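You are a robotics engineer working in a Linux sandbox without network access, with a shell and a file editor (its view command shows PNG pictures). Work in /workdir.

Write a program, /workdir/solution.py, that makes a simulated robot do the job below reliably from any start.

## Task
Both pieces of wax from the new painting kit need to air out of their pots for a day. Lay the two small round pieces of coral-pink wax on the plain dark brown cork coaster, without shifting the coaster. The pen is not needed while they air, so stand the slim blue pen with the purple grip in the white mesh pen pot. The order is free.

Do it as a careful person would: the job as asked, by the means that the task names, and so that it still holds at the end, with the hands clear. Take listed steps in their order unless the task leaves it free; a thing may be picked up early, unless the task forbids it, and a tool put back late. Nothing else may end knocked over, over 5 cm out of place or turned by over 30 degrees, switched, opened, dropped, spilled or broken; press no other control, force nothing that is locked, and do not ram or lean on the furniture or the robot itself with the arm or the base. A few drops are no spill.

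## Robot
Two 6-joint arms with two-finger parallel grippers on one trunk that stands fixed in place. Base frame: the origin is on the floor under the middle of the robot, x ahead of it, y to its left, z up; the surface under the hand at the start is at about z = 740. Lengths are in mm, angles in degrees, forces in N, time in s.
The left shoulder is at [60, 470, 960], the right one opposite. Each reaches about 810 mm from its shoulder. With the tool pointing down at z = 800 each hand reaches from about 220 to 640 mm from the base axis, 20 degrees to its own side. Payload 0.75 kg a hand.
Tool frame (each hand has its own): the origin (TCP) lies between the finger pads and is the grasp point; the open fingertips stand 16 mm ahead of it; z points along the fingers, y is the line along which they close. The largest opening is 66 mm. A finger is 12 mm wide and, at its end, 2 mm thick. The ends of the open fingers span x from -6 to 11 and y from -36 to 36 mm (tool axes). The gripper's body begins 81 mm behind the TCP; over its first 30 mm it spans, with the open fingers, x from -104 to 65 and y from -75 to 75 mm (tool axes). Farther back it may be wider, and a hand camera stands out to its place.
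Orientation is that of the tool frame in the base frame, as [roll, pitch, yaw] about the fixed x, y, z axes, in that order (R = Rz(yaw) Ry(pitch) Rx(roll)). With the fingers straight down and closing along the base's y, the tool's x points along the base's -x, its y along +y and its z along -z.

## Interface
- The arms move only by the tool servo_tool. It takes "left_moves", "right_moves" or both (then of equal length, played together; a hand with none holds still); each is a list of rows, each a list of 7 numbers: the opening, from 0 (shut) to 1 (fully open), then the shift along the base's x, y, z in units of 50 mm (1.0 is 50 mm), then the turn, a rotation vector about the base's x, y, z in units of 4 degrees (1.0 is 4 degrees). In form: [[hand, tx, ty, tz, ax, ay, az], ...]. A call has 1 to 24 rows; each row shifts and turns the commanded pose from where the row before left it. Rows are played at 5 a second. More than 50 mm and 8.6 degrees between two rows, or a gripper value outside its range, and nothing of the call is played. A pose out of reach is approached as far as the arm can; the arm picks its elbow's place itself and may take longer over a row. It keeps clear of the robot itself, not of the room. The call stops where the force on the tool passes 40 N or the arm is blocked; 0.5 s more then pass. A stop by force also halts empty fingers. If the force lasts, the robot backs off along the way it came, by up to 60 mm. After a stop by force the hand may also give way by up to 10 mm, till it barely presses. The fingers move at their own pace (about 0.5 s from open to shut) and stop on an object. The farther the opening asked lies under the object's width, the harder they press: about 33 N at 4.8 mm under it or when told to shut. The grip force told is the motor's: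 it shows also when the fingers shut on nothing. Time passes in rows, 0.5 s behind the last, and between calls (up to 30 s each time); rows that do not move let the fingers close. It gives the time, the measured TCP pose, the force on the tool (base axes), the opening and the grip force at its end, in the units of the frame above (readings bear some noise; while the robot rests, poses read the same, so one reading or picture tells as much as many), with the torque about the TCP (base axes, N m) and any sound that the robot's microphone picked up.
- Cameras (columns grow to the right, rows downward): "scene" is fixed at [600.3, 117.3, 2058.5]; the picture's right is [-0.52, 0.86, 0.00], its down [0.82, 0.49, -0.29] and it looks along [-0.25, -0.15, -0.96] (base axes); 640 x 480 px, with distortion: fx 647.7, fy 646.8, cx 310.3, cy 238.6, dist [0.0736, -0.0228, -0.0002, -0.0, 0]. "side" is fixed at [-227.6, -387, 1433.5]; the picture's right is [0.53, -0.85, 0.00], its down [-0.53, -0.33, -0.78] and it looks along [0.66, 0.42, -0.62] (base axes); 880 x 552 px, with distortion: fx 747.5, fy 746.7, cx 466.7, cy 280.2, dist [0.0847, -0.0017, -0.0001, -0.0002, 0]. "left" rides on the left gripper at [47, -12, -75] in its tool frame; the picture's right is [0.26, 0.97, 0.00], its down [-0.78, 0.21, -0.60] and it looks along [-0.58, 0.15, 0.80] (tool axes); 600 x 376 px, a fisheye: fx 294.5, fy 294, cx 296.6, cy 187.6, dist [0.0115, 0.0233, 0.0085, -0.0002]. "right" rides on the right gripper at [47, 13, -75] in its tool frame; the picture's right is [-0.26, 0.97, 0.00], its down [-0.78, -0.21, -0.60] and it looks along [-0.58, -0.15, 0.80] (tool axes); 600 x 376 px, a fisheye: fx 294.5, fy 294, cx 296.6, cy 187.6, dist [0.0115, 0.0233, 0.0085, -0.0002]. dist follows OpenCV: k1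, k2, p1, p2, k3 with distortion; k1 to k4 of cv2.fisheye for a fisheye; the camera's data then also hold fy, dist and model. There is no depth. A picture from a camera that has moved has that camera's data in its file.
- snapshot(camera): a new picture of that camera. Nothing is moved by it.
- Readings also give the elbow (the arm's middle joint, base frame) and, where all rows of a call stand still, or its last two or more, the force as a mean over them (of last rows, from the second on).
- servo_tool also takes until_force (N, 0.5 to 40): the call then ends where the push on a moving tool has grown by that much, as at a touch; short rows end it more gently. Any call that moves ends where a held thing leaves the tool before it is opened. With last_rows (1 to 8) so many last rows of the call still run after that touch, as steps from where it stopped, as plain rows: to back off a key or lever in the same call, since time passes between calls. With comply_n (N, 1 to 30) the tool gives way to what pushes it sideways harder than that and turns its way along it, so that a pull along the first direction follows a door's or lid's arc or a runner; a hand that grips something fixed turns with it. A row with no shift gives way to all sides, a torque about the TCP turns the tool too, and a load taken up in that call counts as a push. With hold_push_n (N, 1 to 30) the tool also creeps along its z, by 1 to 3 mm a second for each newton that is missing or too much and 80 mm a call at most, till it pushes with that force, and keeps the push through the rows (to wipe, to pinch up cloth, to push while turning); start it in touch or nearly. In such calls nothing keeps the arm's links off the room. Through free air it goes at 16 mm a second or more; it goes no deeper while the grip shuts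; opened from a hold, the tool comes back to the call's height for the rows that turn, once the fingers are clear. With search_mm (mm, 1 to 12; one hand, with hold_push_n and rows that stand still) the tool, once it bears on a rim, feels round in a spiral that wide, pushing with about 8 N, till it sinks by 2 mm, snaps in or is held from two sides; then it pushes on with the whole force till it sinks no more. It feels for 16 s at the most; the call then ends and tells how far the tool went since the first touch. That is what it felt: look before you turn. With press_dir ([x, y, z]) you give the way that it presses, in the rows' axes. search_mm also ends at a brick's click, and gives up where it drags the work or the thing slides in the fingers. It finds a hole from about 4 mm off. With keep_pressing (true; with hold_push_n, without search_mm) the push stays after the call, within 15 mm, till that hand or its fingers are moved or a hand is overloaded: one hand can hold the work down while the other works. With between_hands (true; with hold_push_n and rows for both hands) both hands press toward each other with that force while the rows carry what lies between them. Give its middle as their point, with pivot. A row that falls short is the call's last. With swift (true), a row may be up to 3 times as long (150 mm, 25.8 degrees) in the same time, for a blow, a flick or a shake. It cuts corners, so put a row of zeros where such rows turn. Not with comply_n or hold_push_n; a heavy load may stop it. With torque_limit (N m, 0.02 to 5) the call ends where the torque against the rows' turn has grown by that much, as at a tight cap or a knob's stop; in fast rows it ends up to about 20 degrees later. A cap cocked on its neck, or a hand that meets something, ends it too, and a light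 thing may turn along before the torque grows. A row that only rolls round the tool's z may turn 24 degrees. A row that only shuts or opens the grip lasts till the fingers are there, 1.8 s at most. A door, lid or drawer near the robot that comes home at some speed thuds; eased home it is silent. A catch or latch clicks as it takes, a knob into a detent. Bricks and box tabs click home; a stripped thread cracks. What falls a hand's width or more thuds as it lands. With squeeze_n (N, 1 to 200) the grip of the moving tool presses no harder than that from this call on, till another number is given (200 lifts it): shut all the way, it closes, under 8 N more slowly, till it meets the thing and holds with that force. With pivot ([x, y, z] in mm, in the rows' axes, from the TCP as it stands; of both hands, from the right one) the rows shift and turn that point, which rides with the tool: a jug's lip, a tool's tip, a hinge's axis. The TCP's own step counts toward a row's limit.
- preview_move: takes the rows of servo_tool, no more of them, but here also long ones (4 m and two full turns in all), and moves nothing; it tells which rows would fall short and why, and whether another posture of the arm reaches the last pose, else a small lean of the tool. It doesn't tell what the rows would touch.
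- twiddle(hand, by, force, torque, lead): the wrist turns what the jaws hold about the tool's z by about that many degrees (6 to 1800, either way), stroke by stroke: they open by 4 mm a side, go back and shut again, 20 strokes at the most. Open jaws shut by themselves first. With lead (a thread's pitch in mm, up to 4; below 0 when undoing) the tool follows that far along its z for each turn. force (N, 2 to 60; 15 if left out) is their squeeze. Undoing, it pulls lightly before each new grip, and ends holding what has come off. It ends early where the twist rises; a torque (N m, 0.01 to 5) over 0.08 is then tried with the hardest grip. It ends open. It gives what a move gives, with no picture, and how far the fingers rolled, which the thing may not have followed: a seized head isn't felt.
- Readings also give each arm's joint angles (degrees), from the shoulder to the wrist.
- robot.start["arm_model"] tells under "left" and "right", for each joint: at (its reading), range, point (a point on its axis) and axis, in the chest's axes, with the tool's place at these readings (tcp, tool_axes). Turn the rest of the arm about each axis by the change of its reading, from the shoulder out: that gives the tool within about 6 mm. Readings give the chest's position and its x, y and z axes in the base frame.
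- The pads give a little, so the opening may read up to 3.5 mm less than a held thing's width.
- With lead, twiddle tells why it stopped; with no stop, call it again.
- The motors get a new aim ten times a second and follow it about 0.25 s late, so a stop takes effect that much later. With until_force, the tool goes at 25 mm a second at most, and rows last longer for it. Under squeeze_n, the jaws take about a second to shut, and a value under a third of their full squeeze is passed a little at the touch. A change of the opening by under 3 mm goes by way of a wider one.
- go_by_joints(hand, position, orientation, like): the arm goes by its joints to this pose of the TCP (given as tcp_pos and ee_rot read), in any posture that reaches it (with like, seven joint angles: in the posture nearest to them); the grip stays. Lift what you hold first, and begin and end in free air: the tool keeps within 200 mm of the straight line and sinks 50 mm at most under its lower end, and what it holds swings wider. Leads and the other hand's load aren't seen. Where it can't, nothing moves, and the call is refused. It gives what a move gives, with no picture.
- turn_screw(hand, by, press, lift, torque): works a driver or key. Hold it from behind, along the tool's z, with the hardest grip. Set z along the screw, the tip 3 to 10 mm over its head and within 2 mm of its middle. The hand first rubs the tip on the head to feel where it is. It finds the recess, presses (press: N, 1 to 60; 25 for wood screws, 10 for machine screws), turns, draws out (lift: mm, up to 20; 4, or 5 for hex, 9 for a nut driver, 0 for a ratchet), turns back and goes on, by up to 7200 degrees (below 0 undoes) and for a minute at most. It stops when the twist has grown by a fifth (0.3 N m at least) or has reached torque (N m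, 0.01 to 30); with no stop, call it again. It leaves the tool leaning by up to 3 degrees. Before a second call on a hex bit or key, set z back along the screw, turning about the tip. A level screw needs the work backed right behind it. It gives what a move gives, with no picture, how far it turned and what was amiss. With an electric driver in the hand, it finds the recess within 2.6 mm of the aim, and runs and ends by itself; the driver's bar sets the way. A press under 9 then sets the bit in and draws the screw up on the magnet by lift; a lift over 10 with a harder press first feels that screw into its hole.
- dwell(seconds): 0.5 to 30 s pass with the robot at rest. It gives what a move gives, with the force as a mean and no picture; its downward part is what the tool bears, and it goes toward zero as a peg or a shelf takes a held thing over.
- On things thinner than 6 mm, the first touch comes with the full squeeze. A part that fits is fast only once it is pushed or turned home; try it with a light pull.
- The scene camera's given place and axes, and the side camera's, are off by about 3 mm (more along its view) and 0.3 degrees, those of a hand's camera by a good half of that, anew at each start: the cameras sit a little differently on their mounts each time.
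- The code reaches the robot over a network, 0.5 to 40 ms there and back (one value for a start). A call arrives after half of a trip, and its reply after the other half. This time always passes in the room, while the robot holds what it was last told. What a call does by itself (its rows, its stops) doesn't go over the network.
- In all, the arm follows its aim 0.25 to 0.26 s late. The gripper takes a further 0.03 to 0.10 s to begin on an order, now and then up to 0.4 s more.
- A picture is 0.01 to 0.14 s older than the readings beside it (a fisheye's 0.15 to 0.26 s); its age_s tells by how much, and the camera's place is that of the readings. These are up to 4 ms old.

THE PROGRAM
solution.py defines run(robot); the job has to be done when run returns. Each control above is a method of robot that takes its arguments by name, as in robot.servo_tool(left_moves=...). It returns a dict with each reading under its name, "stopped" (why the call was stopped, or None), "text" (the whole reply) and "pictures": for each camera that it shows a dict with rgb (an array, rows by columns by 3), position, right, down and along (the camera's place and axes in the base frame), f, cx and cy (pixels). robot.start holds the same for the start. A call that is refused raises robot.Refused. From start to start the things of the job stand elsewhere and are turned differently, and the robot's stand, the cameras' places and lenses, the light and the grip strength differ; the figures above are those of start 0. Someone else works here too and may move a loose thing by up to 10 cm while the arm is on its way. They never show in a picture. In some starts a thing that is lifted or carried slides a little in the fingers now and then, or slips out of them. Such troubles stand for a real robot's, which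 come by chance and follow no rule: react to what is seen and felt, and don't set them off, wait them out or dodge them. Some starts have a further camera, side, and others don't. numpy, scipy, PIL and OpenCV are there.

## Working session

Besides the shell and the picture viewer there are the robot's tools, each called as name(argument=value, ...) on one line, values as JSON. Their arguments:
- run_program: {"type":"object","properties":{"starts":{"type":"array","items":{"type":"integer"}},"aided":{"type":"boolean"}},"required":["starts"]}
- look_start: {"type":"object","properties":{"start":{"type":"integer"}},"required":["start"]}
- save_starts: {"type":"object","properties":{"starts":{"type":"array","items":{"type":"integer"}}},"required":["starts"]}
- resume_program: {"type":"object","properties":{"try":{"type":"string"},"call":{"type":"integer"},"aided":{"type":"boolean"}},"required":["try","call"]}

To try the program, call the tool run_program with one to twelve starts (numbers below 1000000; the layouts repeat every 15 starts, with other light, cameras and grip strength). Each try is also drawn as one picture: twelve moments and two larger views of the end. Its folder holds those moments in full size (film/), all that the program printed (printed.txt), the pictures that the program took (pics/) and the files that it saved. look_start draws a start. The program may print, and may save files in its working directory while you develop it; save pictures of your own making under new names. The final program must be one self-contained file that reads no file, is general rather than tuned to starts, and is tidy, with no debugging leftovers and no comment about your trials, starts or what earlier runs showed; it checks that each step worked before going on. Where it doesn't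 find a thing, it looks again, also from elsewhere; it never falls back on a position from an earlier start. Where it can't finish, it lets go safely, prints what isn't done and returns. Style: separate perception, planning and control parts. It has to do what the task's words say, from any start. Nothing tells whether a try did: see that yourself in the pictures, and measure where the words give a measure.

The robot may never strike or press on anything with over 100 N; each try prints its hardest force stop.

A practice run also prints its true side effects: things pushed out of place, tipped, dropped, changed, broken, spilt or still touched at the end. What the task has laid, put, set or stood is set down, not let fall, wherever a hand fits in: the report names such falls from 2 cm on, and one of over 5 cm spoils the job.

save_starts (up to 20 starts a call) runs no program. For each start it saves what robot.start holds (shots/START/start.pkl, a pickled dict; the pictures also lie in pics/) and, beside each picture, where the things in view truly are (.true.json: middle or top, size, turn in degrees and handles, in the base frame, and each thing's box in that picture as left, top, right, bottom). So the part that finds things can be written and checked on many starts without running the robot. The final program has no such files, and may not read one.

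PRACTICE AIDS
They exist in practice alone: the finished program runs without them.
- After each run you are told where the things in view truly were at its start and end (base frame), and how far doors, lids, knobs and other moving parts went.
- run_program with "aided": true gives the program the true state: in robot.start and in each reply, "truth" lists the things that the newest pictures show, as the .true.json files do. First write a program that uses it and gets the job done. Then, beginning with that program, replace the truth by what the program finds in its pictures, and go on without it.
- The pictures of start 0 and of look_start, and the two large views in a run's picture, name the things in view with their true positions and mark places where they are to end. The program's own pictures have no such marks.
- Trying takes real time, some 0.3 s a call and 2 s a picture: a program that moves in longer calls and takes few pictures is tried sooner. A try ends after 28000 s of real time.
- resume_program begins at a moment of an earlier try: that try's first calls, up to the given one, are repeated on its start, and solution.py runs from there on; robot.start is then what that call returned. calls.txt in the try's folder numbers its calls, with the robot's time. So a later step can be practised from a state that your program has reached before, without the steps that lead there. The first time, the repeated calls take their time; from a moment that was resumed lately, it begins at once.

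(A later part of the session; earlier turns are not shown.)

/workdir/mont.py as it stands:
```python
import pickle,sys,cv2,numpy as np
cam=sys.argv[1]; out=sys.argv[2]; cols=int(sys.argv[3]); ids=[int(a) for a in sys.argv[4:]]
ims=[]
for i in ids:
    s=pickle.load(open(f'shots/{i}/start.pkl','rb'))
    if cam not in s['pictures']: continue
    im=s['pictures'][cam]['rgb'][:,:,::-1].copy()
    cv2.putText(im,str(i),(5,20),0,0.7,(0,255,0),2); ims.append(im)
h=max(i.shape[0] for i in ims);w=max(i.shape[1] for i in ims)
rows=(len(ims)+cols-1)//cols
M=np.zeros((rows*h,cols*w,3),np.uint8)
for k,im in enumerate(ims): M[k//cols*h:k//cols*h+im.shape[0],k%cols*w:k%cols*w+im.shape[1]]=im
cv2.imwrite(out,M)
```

View /workdir/v/a.png

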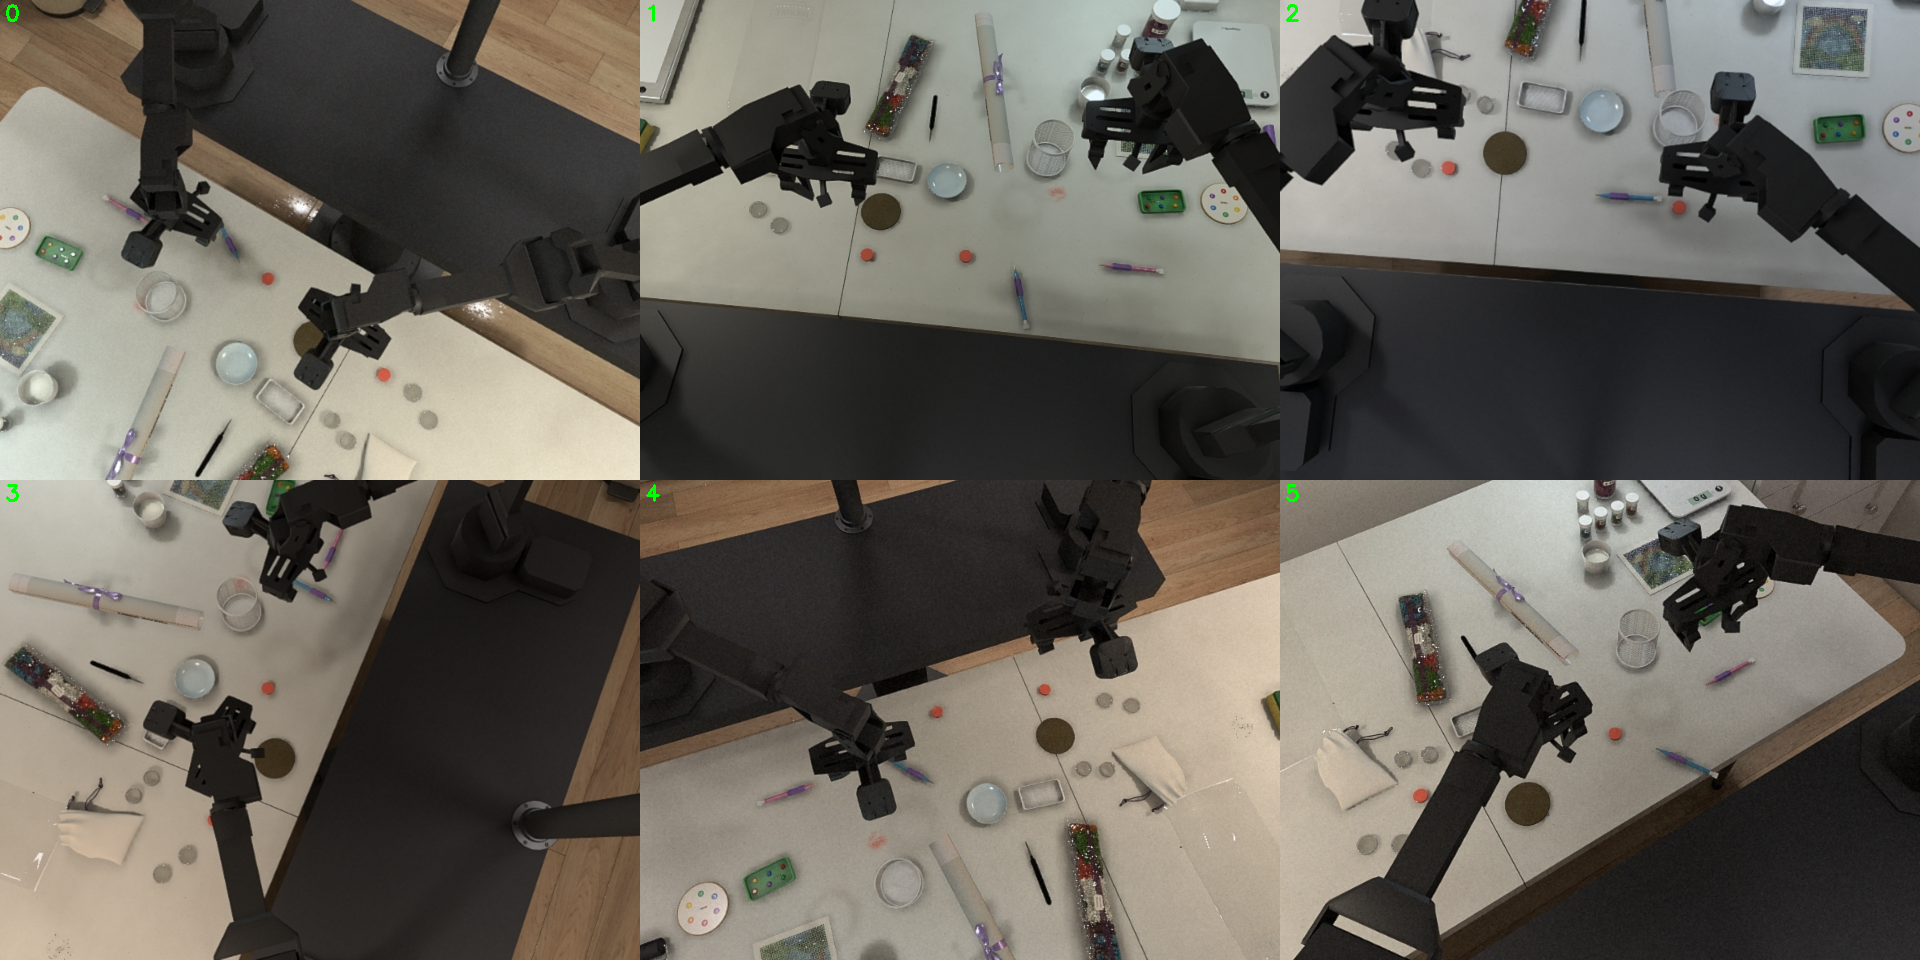

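View /workdir/v/b.png

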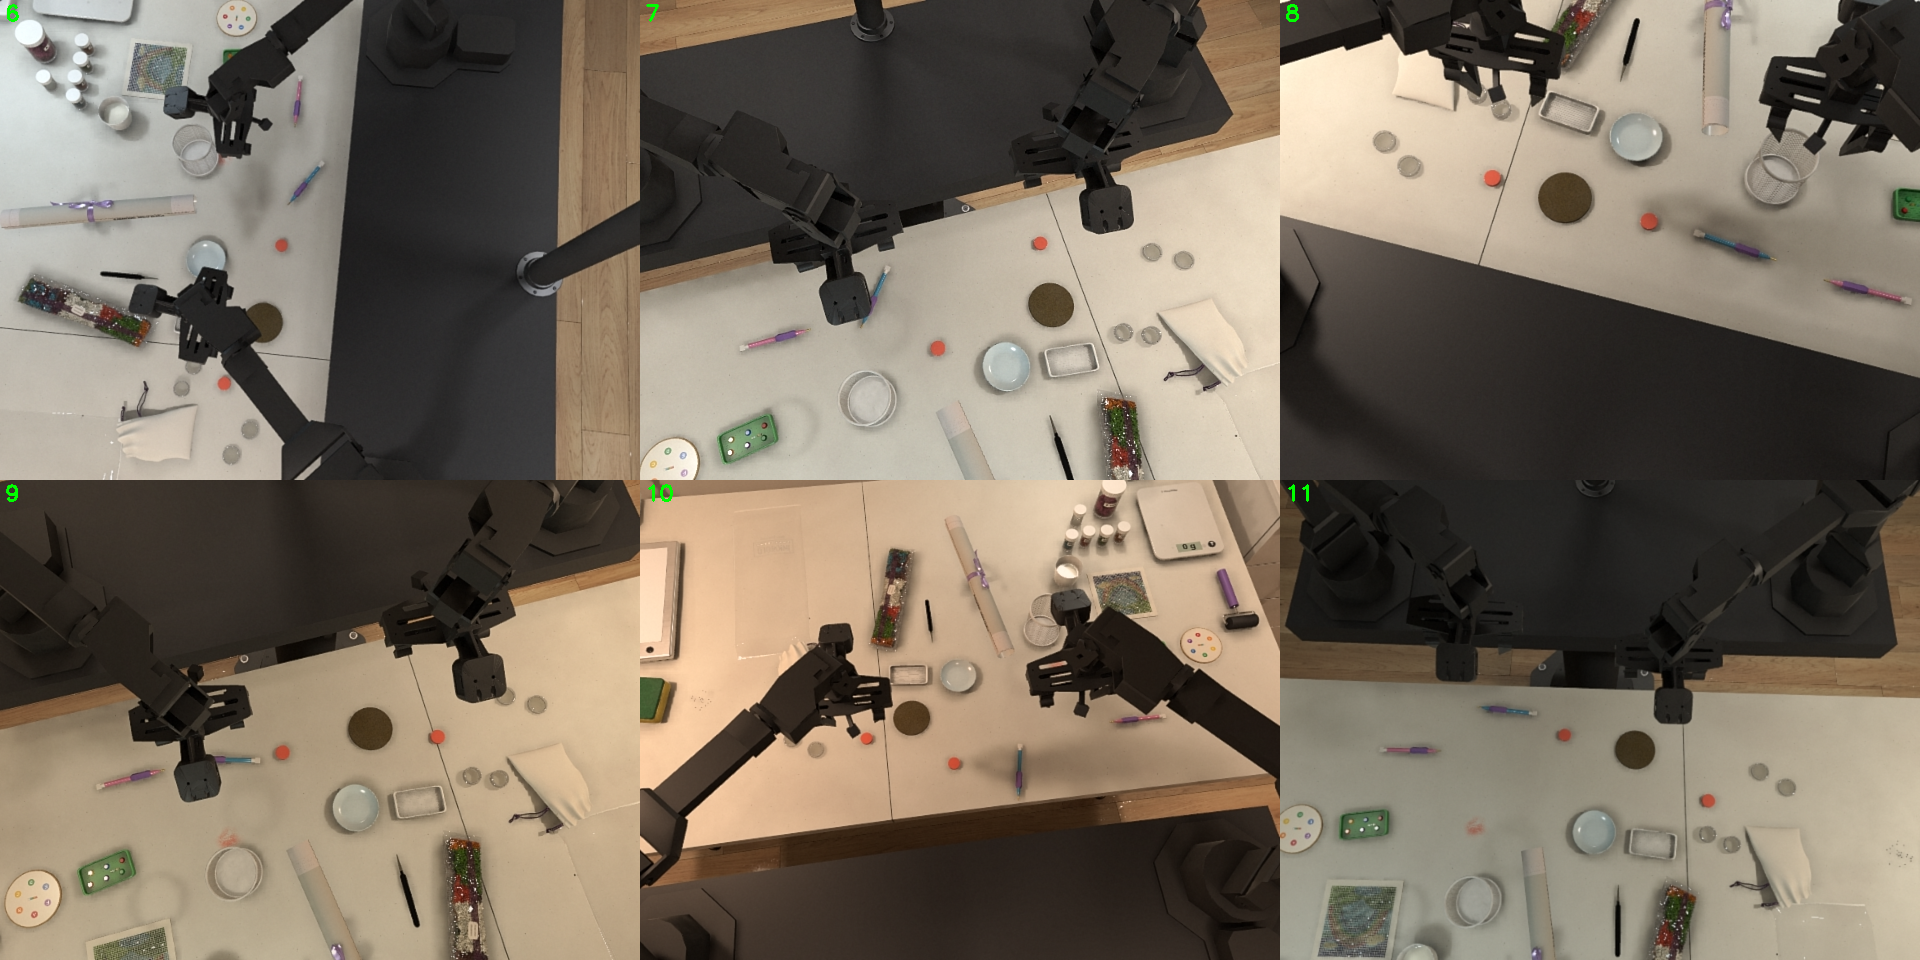

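View /workdir/v/c.png

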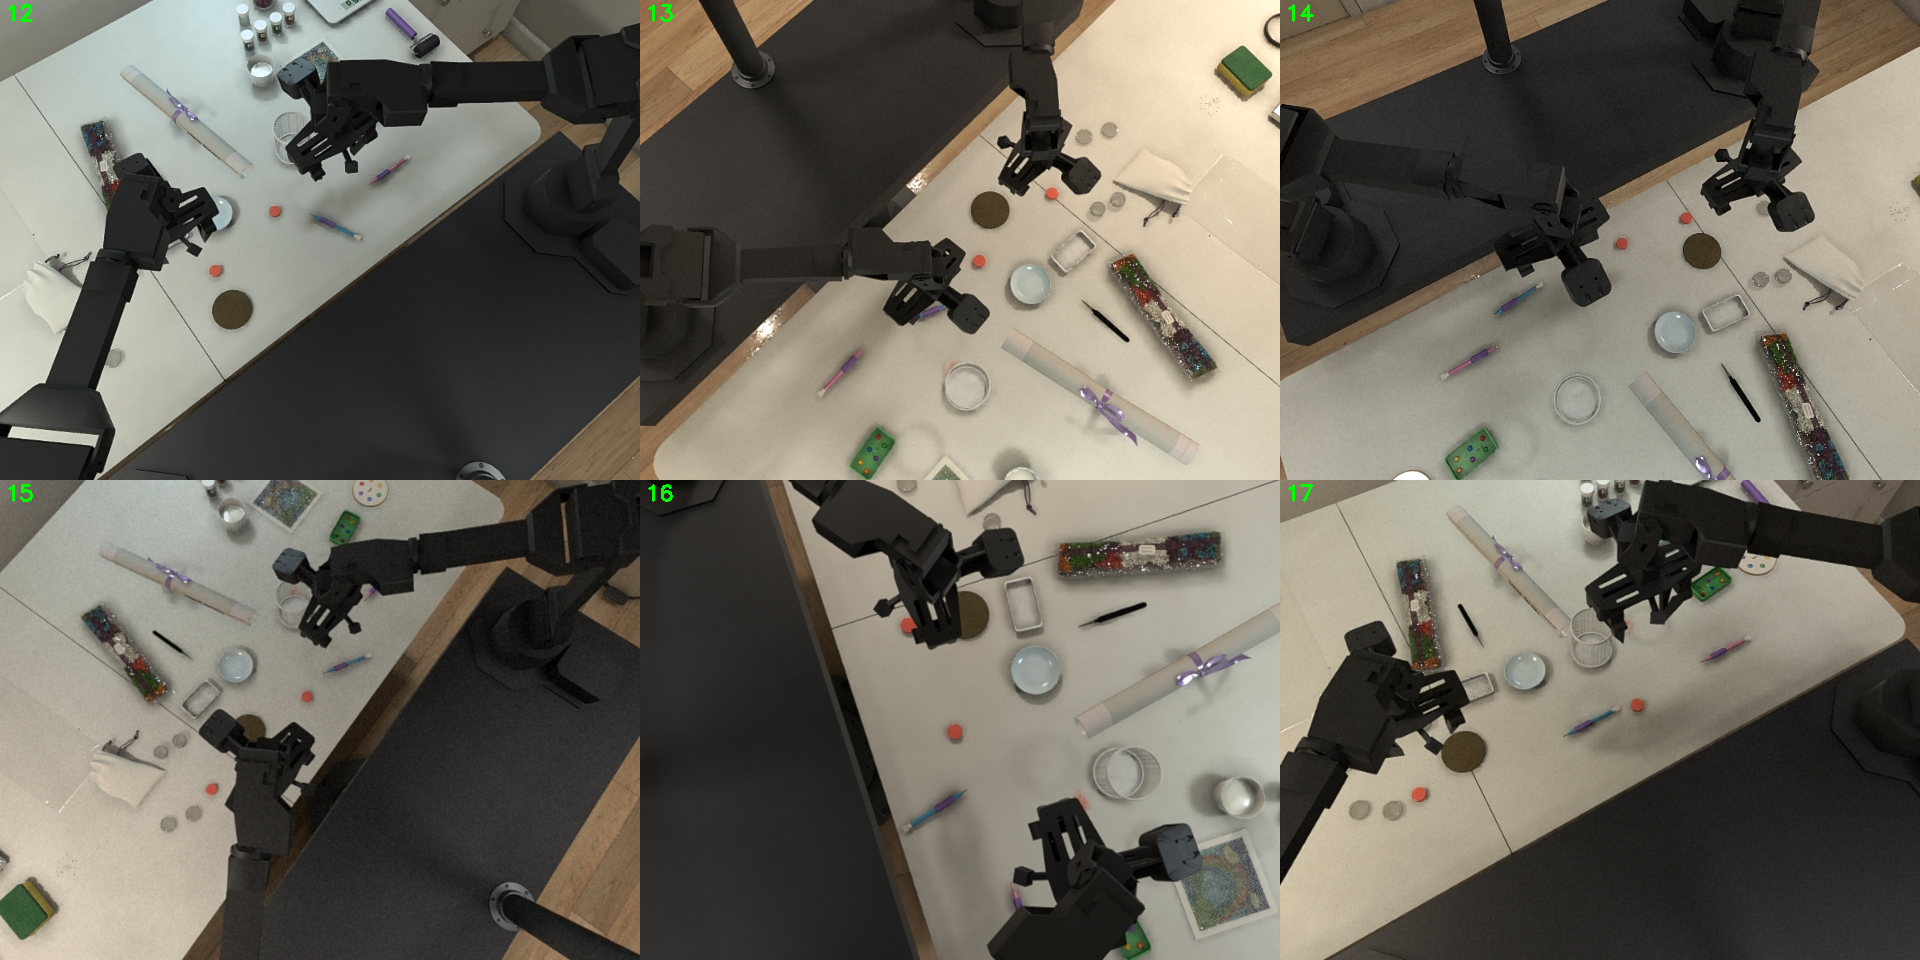

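```bash
cd /workdir; python3 mont.py right v/a.png 3 0 1 2 3 4 5 6 7 8; python3 - <<'E'
import pickle,cv2,numpy as np
s=pickle.load(open('shots/0/start.pkl','rb'))
im=s['pictures']['side']['rgb'][:,:,::-1]
cv2.imwrite('v/b.png',cv2.resize(im[250:552,420:880],None,fx=3,fy=3,interpolation=cv2.INTER_CUBIC))
E
```

```text
(no output)
```

View /workdir/v/a.png

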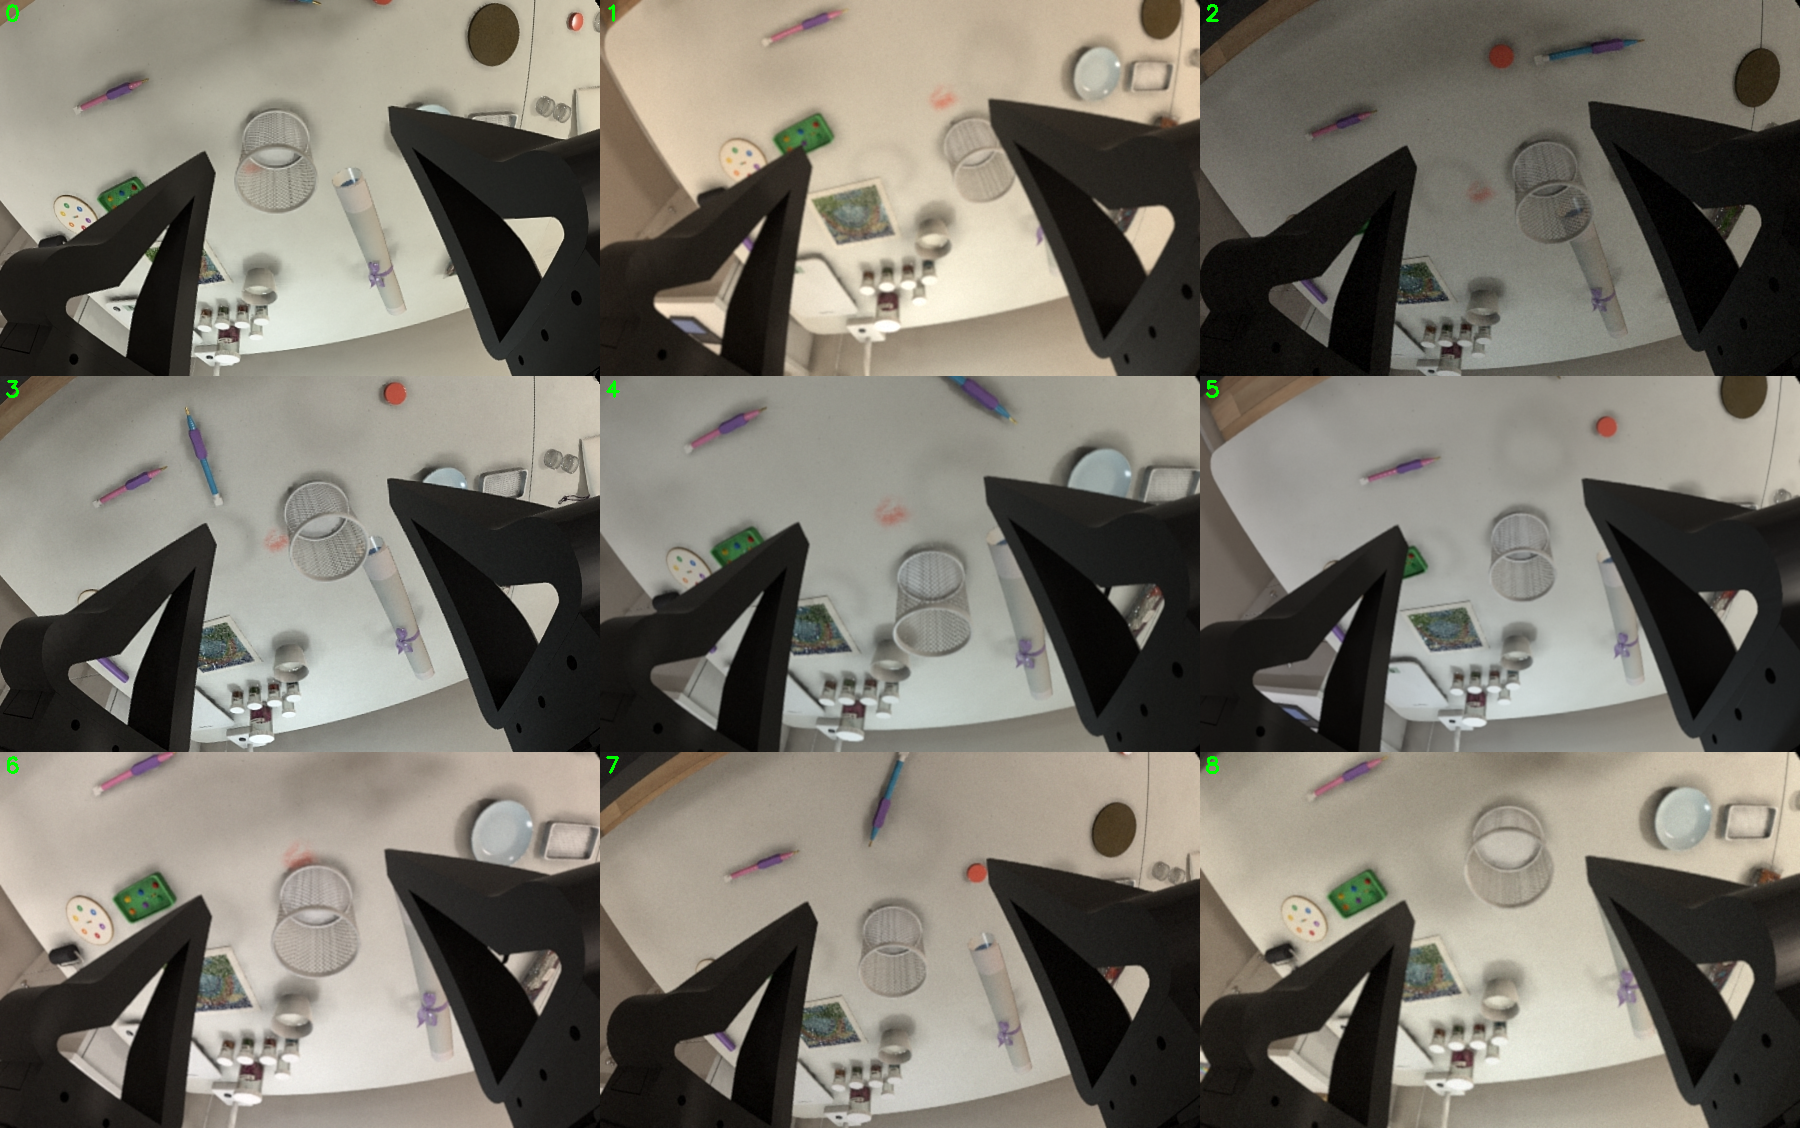

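View /workdir/v/b.png

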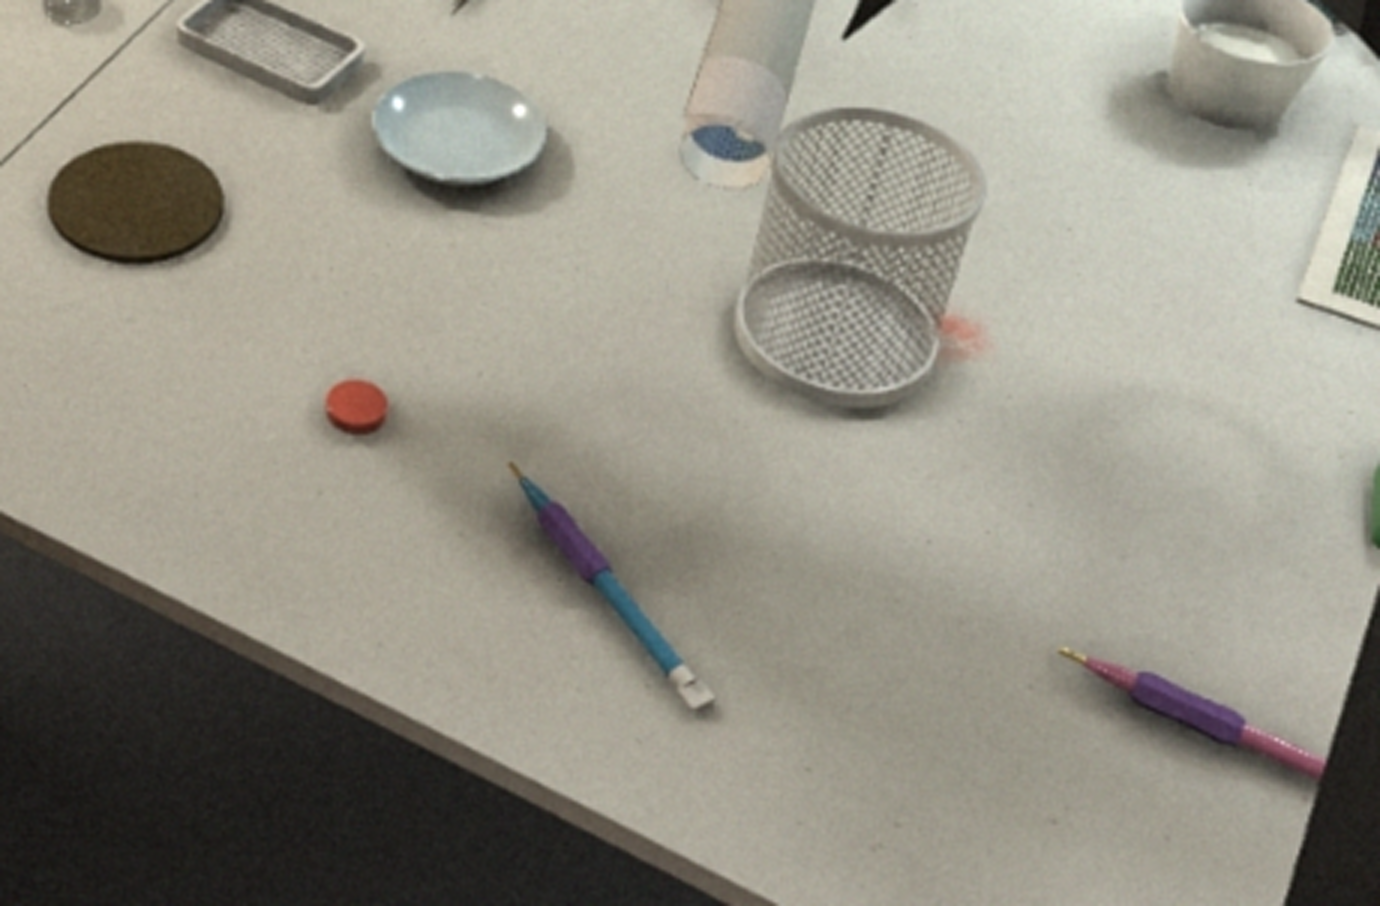

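```bash
cd /workdir; cat > lib0.py <<'E'
import numpy as np, pickle
from scipy.spatial.transform import Rotation as Rot
np.set_printoptions(precision=1,suppress=True,linewidth=200)
LOG=[]
def pose(r,h): return np.array(r[h+'_tcp_pos']),Rot.from_euler('xyz',r[h+'_ee_rot'],degrees=True)
def down(yaw=0,pitch=0): return Rot.from_euler('z',yaw,degrees=True)*Rot.from_euler('y',pitch,degrees=True)*Rot.from_euler('xyz',[180,0,180],degrees=True)
class A:
    def __init__(s,robot,h):
        s.robot=robot;s.h=h;s.r=robot.start;s.p,s.R=pose(s.r,h);s.g=1.0
    def go(s,p,R=None,g=None,step=40,still=2,tag='',**kw):
        R=R or s.R; p=np.array(p,float)
        if g is not None: s.g=g
        d=p-s.p; w=(R*s.R.inv()).as_rotvec(degrees=True)
        n=max(1,int(np.ceil(max(np.linalg.norm(d)/step,np.linalg.norm(w)/8))))
        rows=[[s.g,*(d/n/50),*(w/n/4)] for _ in range(n)]+[[s.g,0,0,0,0,0,0]]*still
        for i in range(0,len(rows),24):
            s.r=s.robot.servo_tool(**{s.h+'_moves':[[float(x) for x in r] for r in rows[i:i+24]]},**kw)
        s.p,s.R=p,R
        s.show(tag)
        return s.r
    def show(s,tag=''):
        q,Q=pose(s.r,s.h)
        print(tag,s.h,'t',s.r['clock'],'cmd',s.p,'err',q-s.p,(Q*s.R.inv()).as_rotvec(degrees=True),'F',s.r[s.h+'_force'],'op',s.r[s.h+'_opening'],s.r[s.h+'_finger_force'],s.r['stopped'],list(s.r.get('pictures',{})))
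    def snap(s,cam=None,tag=''):
        r=s.robot.snapshot(camera=cam or s.h)
        LOG.append(dict(tag=tag,hand=s.h,move={k:v for k,v in s.r.items() if k!='pictures'},snap=r))
        return r
def save(): pickle.dump(LOG,open('log.pkl','wb'))
E
cat lib0.py > solution.py; cat >> solution.py <<'E'
def run(robot):
    print([m for m in dir(robot) if not m.startswith('_')])
    L=A(robot,'left');R=A(robot,'right')
    r=R.go(R.p,tag='zero'); print(r['text']); print(r.keys())
    R.go(R.p,tag='zero')
    L.go([300,470,1000],down(0),tag='park')
    R.go([300,-470,1000],down(0),tag='park')
    r=R.snap('scene'); print(r['text'][:1500]); print(r.keys())
    R.snap('side')
    for p,yaw,pitch in [([300,-120,950],0,0),([300,-120,900],0,0),([300,-120,850],0,0),([300,-120,800],0,0),([300,-120,850],0,0),([300,-120,900],0,0),([300,-100,900],0,0),([300,-120,900],0,0),([320,-120,900],0,0),([300,-120,900],0,0),
                        ([300,-120,900],45,0),([300,-120,900],90,0),([300,-120,900],-45,0),([400,-120,950],0,30),([400,-120,950],0,-30),([400,50,900],45,0),([330,0,900],45,0)]:
        R.go(p,down(yaw,pitch)); R.snap()
    R.go([300,-60,800],down(30),g=0.6)
    R.snap()
    R.go([300,-60,780],step=10)
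    for z in range(778,744,-2):
        R.go([300,-60,z],still=0)
        if z%4==0: R.snap(tag='touch')
    for z in range(748,780,2):
        R.go([300,-60,z],still=0)
    R.go([300,-60,790],step=10)
    r=R.go([300,-60,740],step=4,still=0,until_force=6); print(r['text'])
    for k in range(3):
        R.r=robot.servo_tool(right_moves=[[0.6,0,0,0.1,0,0,0]]); R.show()
    R.r=robot.servo_tool(right_moves=[[0.6,0,0,1,0,0,0]]*3); R.show()
    print(robot.preview_move(right_moves=[[1,5,0,0,0,0,0],[1,5,0,0,0,0,0]]))
    save()
E
```

```text
(no output)
```

run_program(starts=[0], aided=true)

```text
start 0: the program ran to its end; ended at 75 s after 91 calls; force stops 0; side effects: none; picture: runs/002_start0/film.png
truly, at the start (base frame, mm): piece of pink wax middle [420.0, 184.0, 743.0], turned 92.0 degrees; round cork coaster middle [435.0, 30.0, 742.0], turned 42.0 degrees; piece of pink wax middle [373.0, -118.0, 743.0], turned 35.0 degrees; blue drill pen middle [345.0, -235.0, 746.0], turned -121.0 degrees; pen pot top [521.0, -271.0, 744.0], turned -126.0 degrees; pen pot middle [521.0, -271.0, 789.0], turned -126.0 degrees; clear wax pot middle [548.0, 140.0, 747.0], turned -90.0 degrees; white drill tray middle [570.0, 35.0, 745.0], turned -96.0 degrees; lid of the clear wax pot middle [420.0, 250.0, 744.0], turned -90.0 degrees; multi-placer of the blue drill pen middle [314.0, -286.0, 744.0], turned -121.0 degrees; clear wax pot middle [565.0, 185.0, 747.0], turned -90.0 degrees; small glazed dish middle [552.0, -78.0, 748.0], turned -90.0 degrees; lid of the clear wax pot middle [450.0, 300.0, 744.0], turned -90.0 degrees; pink drill pen middle [400.0, -450.0, 746.0], turned -90.0 degrees; long drawstring middle [638.0, 209.0, 747.0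]; cream drawstring pouch middle [598.0, 278.0, 753.0]
truly, at the end (base frame, mm): piece of pink wax middle [420.0, 184.0, 743.0], turned 92.0 degrees; round cork coaster middle [435.0, 30.0, 742.0], turned 42.0 degrees; piece of pink wax middle [373.0, -118.0, 743.0], turned 35.0 degrees; blue drill pen middle [345.0, -235.0, 746.0], turned -121.0 degrees; pen pot top [521.0, -271.0, 744.0], turned -126.0 degrees; multi-placer of the blue drill pen middle [314.0, -286.0, 744.0], turned -121.0 degrees; small glazed dish middle [552.0, -78.0, 748.0], turned -90.0 degrees; pen pot middle [521.0, -271.0, 789.0], turned -126.0 degrees; lid of the clear wax pot middle [450.0, 300.0, 744.0], turned -90.0 degrees; white drill tray middle [570.0, 35.0, 745.0], turned -96.0 degrees; lid of the clear wax pot middle [420.0, 250.0, 744.0], turned -90.0 degrees; clear wax pot middle [548.0, 140.0, 747.0], turned -90.0 degrees; sponge middle [575.0, 600.0, 756.0]; clear wax pot middle [565.0, 185.0, 747.0], turned -90.0 degrees; pink drill pen middle [400.0, -450.0, 746.0], turned -90.0 degrees; cream drawstring pouch middle [598.0, 278.0, 753.0]
truly, parts that move: upper arm of the tweezers turns from 0 (shut) to 3 (open) degrees: -0 at the start, -0 to -0 on the way, -0 at the end
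rm is stretched; short by 46.0 mm and 0.0 degrees; no clear posture reaches the last pose from here)', 'truth': [{'name': 'piece of pink wax', 'centre': [420.0, 184.0, 743.0], 'size': [26.0, 26.0, 7.0], 'yaw': 92.0, 'tilt': 0, 'foot_top_z': [740.0, 747.0]}, {'name': 'round cork coaster', 'centre': [435.0, 30.0, 742.0], 'size': [82.0, 82.0, 5.0], 'yaw': 42.0, 'tilt': 0, 'foot_top_z': [740.0, 745.0]}, {'name': 'piece of pink wax', 'centre': [373.0, -118.0, 743.0], 'size': [26.0, 26.0, 7.0], 'yaw': 35.0, 'tilt': 0, 'foot_top_z': [740.0, 747.0]}, {'name': 'blue drill pen', 'centre': [345.0, -235.0, 746.0], 'size': [114.0, 14.0, 12.0], 'yaw': -121.0, 'tilt': 2, 'foot_top_z': [738.0, 754.0]}, {'name': 'pen pot', 'top': [521.0, -271.0, 744.0], 'size': [55.0, 55.0], 'yaw': -126.0}, {'name': 'multi-placer of the blue drill pen', 'centre': [314.0, -286.0, 744.0], 'size': [16.0, 10.0, 8.0], 'yaw': -121.0, 'tilt': 2, 'foot_top_z': [740.0, 748.0]}, {'name': 'small glazed dish', 'centre': [552.0, -78.0, 748.0], 'size': [82.0, 80.0, 16.0], 'yaw': -90.0, 'tilt': 0, 'foot_top_z': [740.0, 756.0]}, {'name': 'pen pot', 'centre': [521.0, -271.0, 789.0], 'size': [80.0, 80.0, 98.0], 'yaw': -126.0, 'tilt': 0, 'foot_top_z': [740.0, 838.0]}, {'name': 'lid of the clear wax pot', 'centre': [450.0, 300.0, 744.0], 'size': [34.0, 34.0, 8.0], 'yaw': -90.0, 'tilt': 0, 'foot_top_z': [740.0, 748.0]}, {'name': 'white drill tray', 'centre': [570.0, 35.0, 745.0], 'size': [88.0, 48.0, 11.0], 'yaw': -96.0, 'tilt': 0, 'foot_top_z': [740.0, 751.0]}, {'name': 'lid of the clear wax pot', 'centre': [420.0, 250.0, 744.0], 'size': [34.0, 34.0, 8.0], 'yaw': -90.0, 'tilt': 0, 'foot_top_z': [740.0, 748.0]}, {'name': 'clear wax pot', 'centre': [548.0, 140.0, 747.0], 'size': [30.0, 30.0, 15.0], 'yaw': -90.0, 'tilt': 0, 'foot_top_z':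 [740.0, 755.0]}, {'name': 'sponge', 'centre': [575.0, 600.0, 756.0], 'corners': [[624.0, 622.0, 743.0], [536.0, 637.0, 743.0], [526.0, 578.0, 757.0], [614.0, 563.0, 769.0]], 'top_z': 772.0}, {'name': 'clear wax pot', 'centre': [565.0, 185.0, 747.0], 'size': [30.0, 30.0, 15.0], 'yaw': -90.0, 'tilt': 0, 'foot_top_z': [740.0, 755.0]}, {'name': 'pink drill pen', 'centre': [400.0, -450.0, 746.0], 'size': [114.0, 14.0, 12.0], 'yaw': -90.0, 'tilt': 2, 'foot_top_z': [738.0, 754.0]}, {'name': 'cream drawstring pouch', 'centre': [598.0, 278.0, 753.0], 'corners': [[676.0, 262.0, 767.0], [650.0, 321.0, 755.0], [529.0, 315.0, 746.0], [528.0, 213.0, 744.0]], 'top_z': 778.0}], 'pictures': {}}
```

```bash
cd /workdir; ls runs/002_start0 runs/002_start0/pics | head -30; cut -c1-420 runs/002_start0/printed.txt; head -5 runs/002_start0/calls.txt
```

```text
runs/002_start0:
calls.txt
film
film.png
log.pkl
pics
printed.txt
solution.py

runs/002_start0/pics:
000_left.json
000_left.png
000_right.json
000_right.png
000_scene.json
000_scene.png
000_side.json
000_side.png
006_scene.json
006_scene.png
007_side.json
007_side.png
009_right.json
009_right.png
011_right.json
011_right.png
014_right.json
014_right.png
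016_right.json
016_right.png
['Refused', 'start']
zero right t 1.2 cmd [ 412.7 -241.2  994.6] err [-0.1  0.   0.1] [-0.1  0.1  0. ] F [-3.4, -2.8, -2.5] op 66.0 0.0 None []
clock: 1.2
left_tcp_pos: [411.5, 68.7, 953.9]
left_ee_rot: [179.4, -0.7, 179.9]
left_force: [3.4, -4.7, 2.6]
left_mean force: [3.23, -4.03, 1.63]
left_torque: [0.12, -0.08, 0.0]
left_opening: 66.0
left_finger_force: 0.1
left_joint angles: [48.7, 39.5, 0.0, 50.4, 0.2, 91.0, 48.6]
left_elbow: [215.8, 291.9, 1153.0]
right_tcp_pos: [412.6, -241.2, 994.7]
right_ee_rot: [-179.5, -0.6, -179.9]
right_force: [-3.4, -2.8, -2.5]
right_mean force: [-3.2, -1.97, -2.44]
right_torque: [0.17, -0.29, -0.04]
right_opening: 66.0
right_finger_force: 0.0
right_joint angles: [33.0, 13.1, 0.0, 85.3, -0.1, 82.3, 32.9]
right_elbow: [166.0, -401.0, 1239.1]
right joints allow a turn about the tool's z of: [140.0, -200.0]
chest position: [0.0, 0.2, 959.9]
chest axes: [[1.0, 0.0, 0.0], [0.0, 1.0, 0.0], [0.0, 0.0, 1.0]]
dict_keys(['stopped', 'text', 'clock', 'left_tcp_pos', 'left_ee_rot', 'left_force', 'left_mean force', 'left_torque', 'left_opening', 'left_finger_force', 'left_joint angles', 'left_elbow', 'right_tcp_pos', 'right_ee_rot', 'right_force', 'right_mean force', 'right_torque', 'right_opening', 'right_finger_force', 'right_joint angles', 'right_elbow', "right joints allow a turn about the tool's z of", 'chest position', '
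zero right t 2.3 cmd [ 412.7 -241.2  994.6] err [0.  0.  0.1] [-0.1  0.1  0. ] F [-2.7, -2.7, -2.2] op 66.0 0.2 None []
park left t 5.4 cmd [ 300.  470. 1000.] err [ 3.  -0.3  9.2] [-0.7  0.3  0.2] F [14.0, -0.9, 2.9] op 66.0 0.1 None []
park right t 7.8 cmd [ 300. -470. 1000.] err [2.1 0.9 3.9] [ 0.3  0.2 -0.1] F [13.4, 0.6, 2.2] op 66.0 0.1 None []
taken
dict_keys(['stopped', 'text', 'taken', 'truth', 'pictures'])
 right t 10.6 cmd [ 300. -120.  950.] err [-0.3 -3.   2.2] [ 0.1 -0.4  0. ] F [-8.7, -14.3, -4.6] op 66.0 0.0 None []
 right t 12.0 cmd [ 300. -120.  900.] err [ 1.6 -0.6  6. ] [ 0.6 -0.7 -0.1] F [2.3, 2.9, 6.5] op 66.0 0.1 None []
 right t 13.4 cmd [ 300. -120.  850.] err [ 1.4 -1.1  6.5] [ 0.6 -0.8  0. ] F [2.4, 2.3, 5.6] op 66.0 0.1 None []
 right t 14.7 cmd [ 300. -120.  800.] err [ 0.7 -0.5  6.7] [ 0.6 -0.8  0. ] F [2.7, 2.1, 5.6] op 66.0 0.1 None []
 right t 16.1 cmd [ 300. -120.  850.] err [ -6.   -8.5 -13. ] [-1.6  0.7  0.1] F [-1.3, -1.3, -9.0] op 66.0 0.1 None []
 right t 17.5 cmd [ 300. -120.  900.] err [ -3.4  -5.2 -13. ] [-1.5  0.7  0. ] F [0.0, 1.6, -8.7] op 66.0 0.0 None []
 right t 18.7 cmd [ 300. -100.  900.] err [-1.1 -4.7  3.1] [ 0.1 -0.5  0. ] F [-8.8, -15.0, -2.0] op 66.0 0.1 None []
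 right t 19.9 cmd [ 300. -120.  900.] err [-3.  -2.8 -8.4] [-1.2  0.4  0. ] F [9.7, 16.0, -2.6] op 66.0 0.0 None []
 right t 21.1 cmd [ 320. -120.  900.] err [-3.9 -4.6  1.5] [-0.1 -0.3 -0. ] F [-10.1, -12.1, -3.5] op 66.0 0.0 None []
 right t 22.2 cmd [ 300. -120.  900.] err [ 0.3 -3.4 -6.8] [-1.   0.3  0. ] F [11.0, 13.4, 0.2] op 66.0 0.1 None []
 right t 24.4 cmd [ 300. -120.  900.] err [-1.9 -1.9 -6.8] [-0.6  0.8 -0.2] F [8.5, 13.0, -0.6] op 66.0 0.0 None []
 right t 26.6 cmd [ 300. -120.  900.] err [-3.1 -3.5 -5.4] [-0.8  1.8 -0.2] F [1.1, 1.0, -3.7] op 66.0 0.0 None []
 right t 31.0 cmd [ 300. -120.  900.] err [-1.8 -4.  -5. ] [-1.8 -0.1  0.4] F [-1.1, -3.5, -4.6] op 66.0 0.1 None []
 right t 33.4 cmd [ 400. -120.  950.] err [-0.8 -0.3  1.3] [-0.1 -0.4 -0.5] F [-25.3, -19.7, -6.1] op 66.0 0.0 None []
 right t 35.9 cmd [ 400. -120.  950.] err [  1.1  -0.7 -11.6] [-1.3  0.7  0.1] F [11.9, 16.7, -0.3] op 66.0 0.1 None []
 right t 38.1 cmd [400.  50. 900.] err [ -0.5 -27.2  -2. ] [ 0.9 -3.4 -6.4] F [1.9, 0.4, 1.8] op 66.0 0.0 None []
 right t 39.9 cmd [330.   0. 900.] err [ -3.9 -28.6  -0.2] [ 1.2 -3.5 -6.1] F [-7.3, -15.4, -4.4] op 66.0 0.1 None []
 right t 41.7 cmd [300. -60. 800.] err [ -2.6 -29.9  -2.9] [-0.7 -3.9 -6.1] F [8.8, 15.7, -6.8] op 40.0 0.0 None []
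 right t 43.1 cmd [300. -60. 780.] err [  0.9 -24.4  14.2] [ 1.2 -4.9 -6.1] F [1.7, 3.6, 4.9] op 40.0 0.1 None []
 right t 43.8 cmd [300. -60. 778.] err [  0.5 -24.7  14.9] [ 1.2 -4.9 -6.1] F [3.4, 2.6, 7.1] op 40.0 0.1 None []
 right t 44.5 cmd [300. -60. 776.] err [  0.5 -24.6  15. ] [ 1.2 -4.9 -6.1] F [3.3, 3.5, 5.1] op 40.0 0.1 None []
 right t 45.3 cmd [300. -60. 774.] err [  0.5 -24.5  14.6] [ 1.2 -4.9 -6.1] F [3.8, 4.0, 5.9] op 40.0 0.1 None []
 right t 46.1 cmd [300. -60. 772.] err [  0.3 -24.5  14.4] [ 1.2 -4.9 -6.1] F [3.1, 3.4, 5.7] op 40.0 0.1 None []
 right t 46.8 cmd [300. -60. 770.] err [  0.6 -24.8  14. ] [ 1.2 -4.9 -6.1] F [2.5, 4.0, 6.1] op 40.0 0.0 None []
 right t 47.6 cmd [300. -60. 768.] err [  0.3 -24.7  13.8] [ 1.2 -4.9 -6.1] F [3.0, 3.6, 5.6] op 40.0 0.0 None []
 right t 48.4 cmd [300. -60. 766.] err [ -0.5 -25.1  14. ] [ 1.1 -4.8 -6.1] F [1.9, 2.1, 4.9] op 40.0 0.2 None []
 right t 49.1 cmd [300. -60. 764.] err [ -0.5 -24.6  14.5] [ 1.1 -4.8 -6.1] F [1.7, 2.1, 5.4] op 40.0 0.0 None []
 right t 49.9 cmd [300. -60. 762.] err [ -0.6 -24.8  14.7] [ 1.1 -4.8 -6. ] F [0.9, 1.1, 5.0] op 40.0 0.0 None []
 right t 50.6 cmd [300. -60. 760.] err [ -0.6 -24.8  14.5] [ 1.1 -4.8 -6. ] F [0.7, 0.5, 5.1] op 40.0 0.1 None []
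 right t 51.4 cmd [300. -60. 758.] err [ -0.7 -24.7  14.1] [ 1.1 -4.8 -6. ] F [0.8, 2.0, 5.8] op 40.0 0.0 None []
 right t 52.2 cmd [300. -60. 756.] err [ -0.9 -25.3  13. ] [ 1.  -4.8 -6.1] F [-1.1, -1.5, 5.8] op 40.0 0.1 None []
 right t 53.0 cmd [300. -60. 754.] err [ -0.6 -24.1  13.7] [ 1.4 -4.8 -6.2] F [2.0, 3.1, 6.0] op 40.0 0.0 None []
 right t 53.8 cmd [300. -60. 752.] err [ -0.6 -24.3  14. ] [ 1.3 -4.7 -6.2] F [1.6, 2.5, 4.4] op 40.0 0.2 None []
 right t 54.5 cmd [300. -60. 750.] err [ -1.1 -24.4  13.3] [ 1.3 -4.7 -6.2] F [1.4, 1.4, 6.2] op 40.0 0.1 None []
 right t 55.3 cmd [300. -60. 748.] err [ -0.9 -24.3  13.4] [ 1.4 -4.7 -6.1] F [1.1, 2.2, 5.4] op 40.0 0.2 None []
 right t 56.1 cmd [300. -60. 746.] err [ -1.2 -24.4  13.8] [ 1.3 -4.7 -6.1] F [0.6, 0.6, 6.1] op 40.0 0.0 None []
 right t 56.8 cmd [300. -60. 748.] err [ -1.3 -24.5  11.7] [ 1.3 -4.7 -6.1] F [-1.9, -2.9, 3.5] op 40.0 0.0 None []
 right t 57.5 cmd [300. -60. 750.] err [ -1.5 -24.8   9.5] [ 1.2 -4.6 -6.1] F [1.9, 2.6, -0.2] op 40.0 0.1 None []
 right t 58.3 cmd [300. -60. 752.] err [ -1.7 -25.4   7.4] [ 1.1 -4.5 -6.1] F [0.6, 1.8, 0.0] op 40.0 0.1 None []
 right t 59.0 cmd [300. -60. 754.] err [ -2.4 -26.9   5.1] [ 0.7 -4.4 -6.1] F [0.5, 1.9, -2.1] op 40.0 0.0 None []
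 right t 59.8 cmd [300. -60. 756.] err [ -2.9 -27.9   3. ] [ 0.4 -4.3 -6.2] F [1.8, 1.4, -2.7] op 40.0 0.1 None []
 right t 60.5 cmd [300. -60. 758.] err [ -3.4 -28.4   1.1] [ 0.2 -4.2 -6.2] F [2.4, 4.2, -5.3] op 40.0 0.0 None []
 right t 61.2 cmd [300. -60. 760.] err [ -3.9 -29.4  -0.8] [-0.1 -4.1 -6.2] F [2.4, 5.1, -6.8] op 40.0 0.0 None []
 right t 62.0 cmd [300. -60. 762.] err [ -4.3 -29.9  -2.8] [-0.2 -3.9 -6.1] F [2.8, 6.3, -7.3] op 40.0 0.1 None []
 right t 62.7 cmd [300. -60. 764.] err [ -4.5 -30.6  -4.7] [-0.5 -3.9 -6.1] F [5.6, 8.6, -10.5] op 40.0 0.2 None []
 right t 63.5 cmd [300. -60. 766.] err [ -4.6 -30.8  -4.6] [-0.5 -3.9 -6.1] F [3.9, 8.5, -9.1] op 40.0 0.2 None []
 right t 64.2 cmd [300. -60. 768.] err [ -5.1 -31.6  -5.9] [-0.7 -3.7 -6.1] F [2.5, 4.2, -8.7] op 40.0 0.0 None []
 right t 65.0 cmd [300. -60. 770.] err [ -5.  -31.4  -5.5] [-0.7 -3.7 -6.1] F [3.2, 6.1, -9.3] op 40.0 0.0 None []
 right t 65.7 cmd [300. -60. 772.] err [ -5.  -31.6  -6.5] [-0.7 -3.7 -6.1] F [2.4, 5.0, -9.9] op 40.0 0.1 None []
 right t 66.4 cmd [300. -60. 774.] err [ -5.2 -31.8  -7.3] [-0.9 -3.6 -6.1] F [-0.6, 0.5, -10.2] op 40.0 0.1 None []
 right t 67.2 cmd [300. -60. 776.] err [ -5.2 -31.6  -6.4] [-0.8 -3.8 -6.1] F [0.2, 3.6, -9.3] op 40.0 0.1 None []
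 right t 67.9 cmd [300. -60. 778.] err [ -4.8 -31.7  -6.5] [-0.7 -3.7 -6. ] F [0.9, 2.8, -9.3] op 40.0 0.0 None []
 right t 69.2 cmd [300. -60. 790.] err [ -5.1 -32.   -6.7] [-0.8 -3.7 -6.2] F [1.4, 3.4, -9.4] op 40.0 0.1 None []
 right t 71.2 cmd [300. -60. 740.] err [ -1.9 -26.   41.9] [ 0.9 -4.5 -6.1] F [0.4, 0.8, -1.6] op 40.0 0.1 stopped in row 7 (right hand): the force on the tool changed by as much as was asked; the commanded pose now lies on the row's line, as far along as the tool got []
clock: 71.2
left_tcp_pos: [300.4, 469.6, 1010.0]
left_ee_rot: [-179.0, 0.2, -179.7]
left_force: [2.2, -1.0, 2.0]
left_torque: [-0.01, 0.3, 0.02]
left_opening: 66.0
left_finger_force: 0.1
left_joint angles: [-0.8, -21.7, 0.0, 121.5, 1.0, 80.1, -0.7]
left_elbow: [3.8, 469.0, 1261.1]
right_tcp_pos: [298.1, -86.0, 781.9]
right_ee_rot: [-178.8, 4.4, -156.1]
right_force: [0.4, 0.8, -1.6]
right_torque: [0.34, -0.14, 0.0]
right_opening: 40.0
right_finger_force: 0.1
right_joint angles: [59.7, 33.4, 0.0, 97.5, -4.8, 46.3, 39.1]
right_elbow: [168.1, -283.9, 1177.8]
right joints allow a turn about the tool's z of: [130.0, -210.0]
chest position: [0.0, 0.2, 959.9]
chest axes: [[1.0, 0.0, 0.0], [0.0, 1.0, 0.0], [0.0, 0.0, 1.0]]
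stopped in row 7 (right hand): the force on the tool changed by as much as was asked; the commanded pose now lies on the row's line, as far along as the tool got
 right t 71.9 cmd [300. -60. 740.] err [ -3.7 -29.4  41.5] [-0.1 -4.  -6.2] F [1.9, 3.0, -6.6] op 40.0 0.1 None []
 right t 72.7 cmd [300. -60. 740.] err [ -4.7 -31.6  41.8] [-0.6 -3.8 -6.2] F [1.6, 2.8, -8.9] op 40.0 0.0 None []
 right t 73.4 cmd [300. -60. 740.] err [ -4.7 -31.5  46.6] [-0.6 -3.8 -6.2] F [2.4, 3.9, -9.4] op 40.0 0.1 None []
 right t 74.5 cmd [300. -60. 740.] err [ -2.9 -26.1 195.3] [-0.8 -3.7 -6.1] F [-1.2, -1.1, -8.2] op 40.0 0.1 None []
{'stopped': None, 'text': 'right hand would fall short: row 1, 2 (row 1: the arm is stretched; short by 46.0 mm and 0.0 degrees; no clear posture reaches the last pose from here)', 'right hand would fall short': 'row 1, 2 (row 1: the arm is stretched; short by 46.0 mm and 0.0 degrees; no clear posture reaches the last pose from here)', 'truth': [{'name': 'piece of pink wax', 'centre': [420.0, 184.0, 743.0], 'size': [
1 1.2 s servo_tool
2 2.3 s servo_tool
3 5.4 s servo_tool
4 7.8 s servo_tool
5 7.8 s snapshot
```

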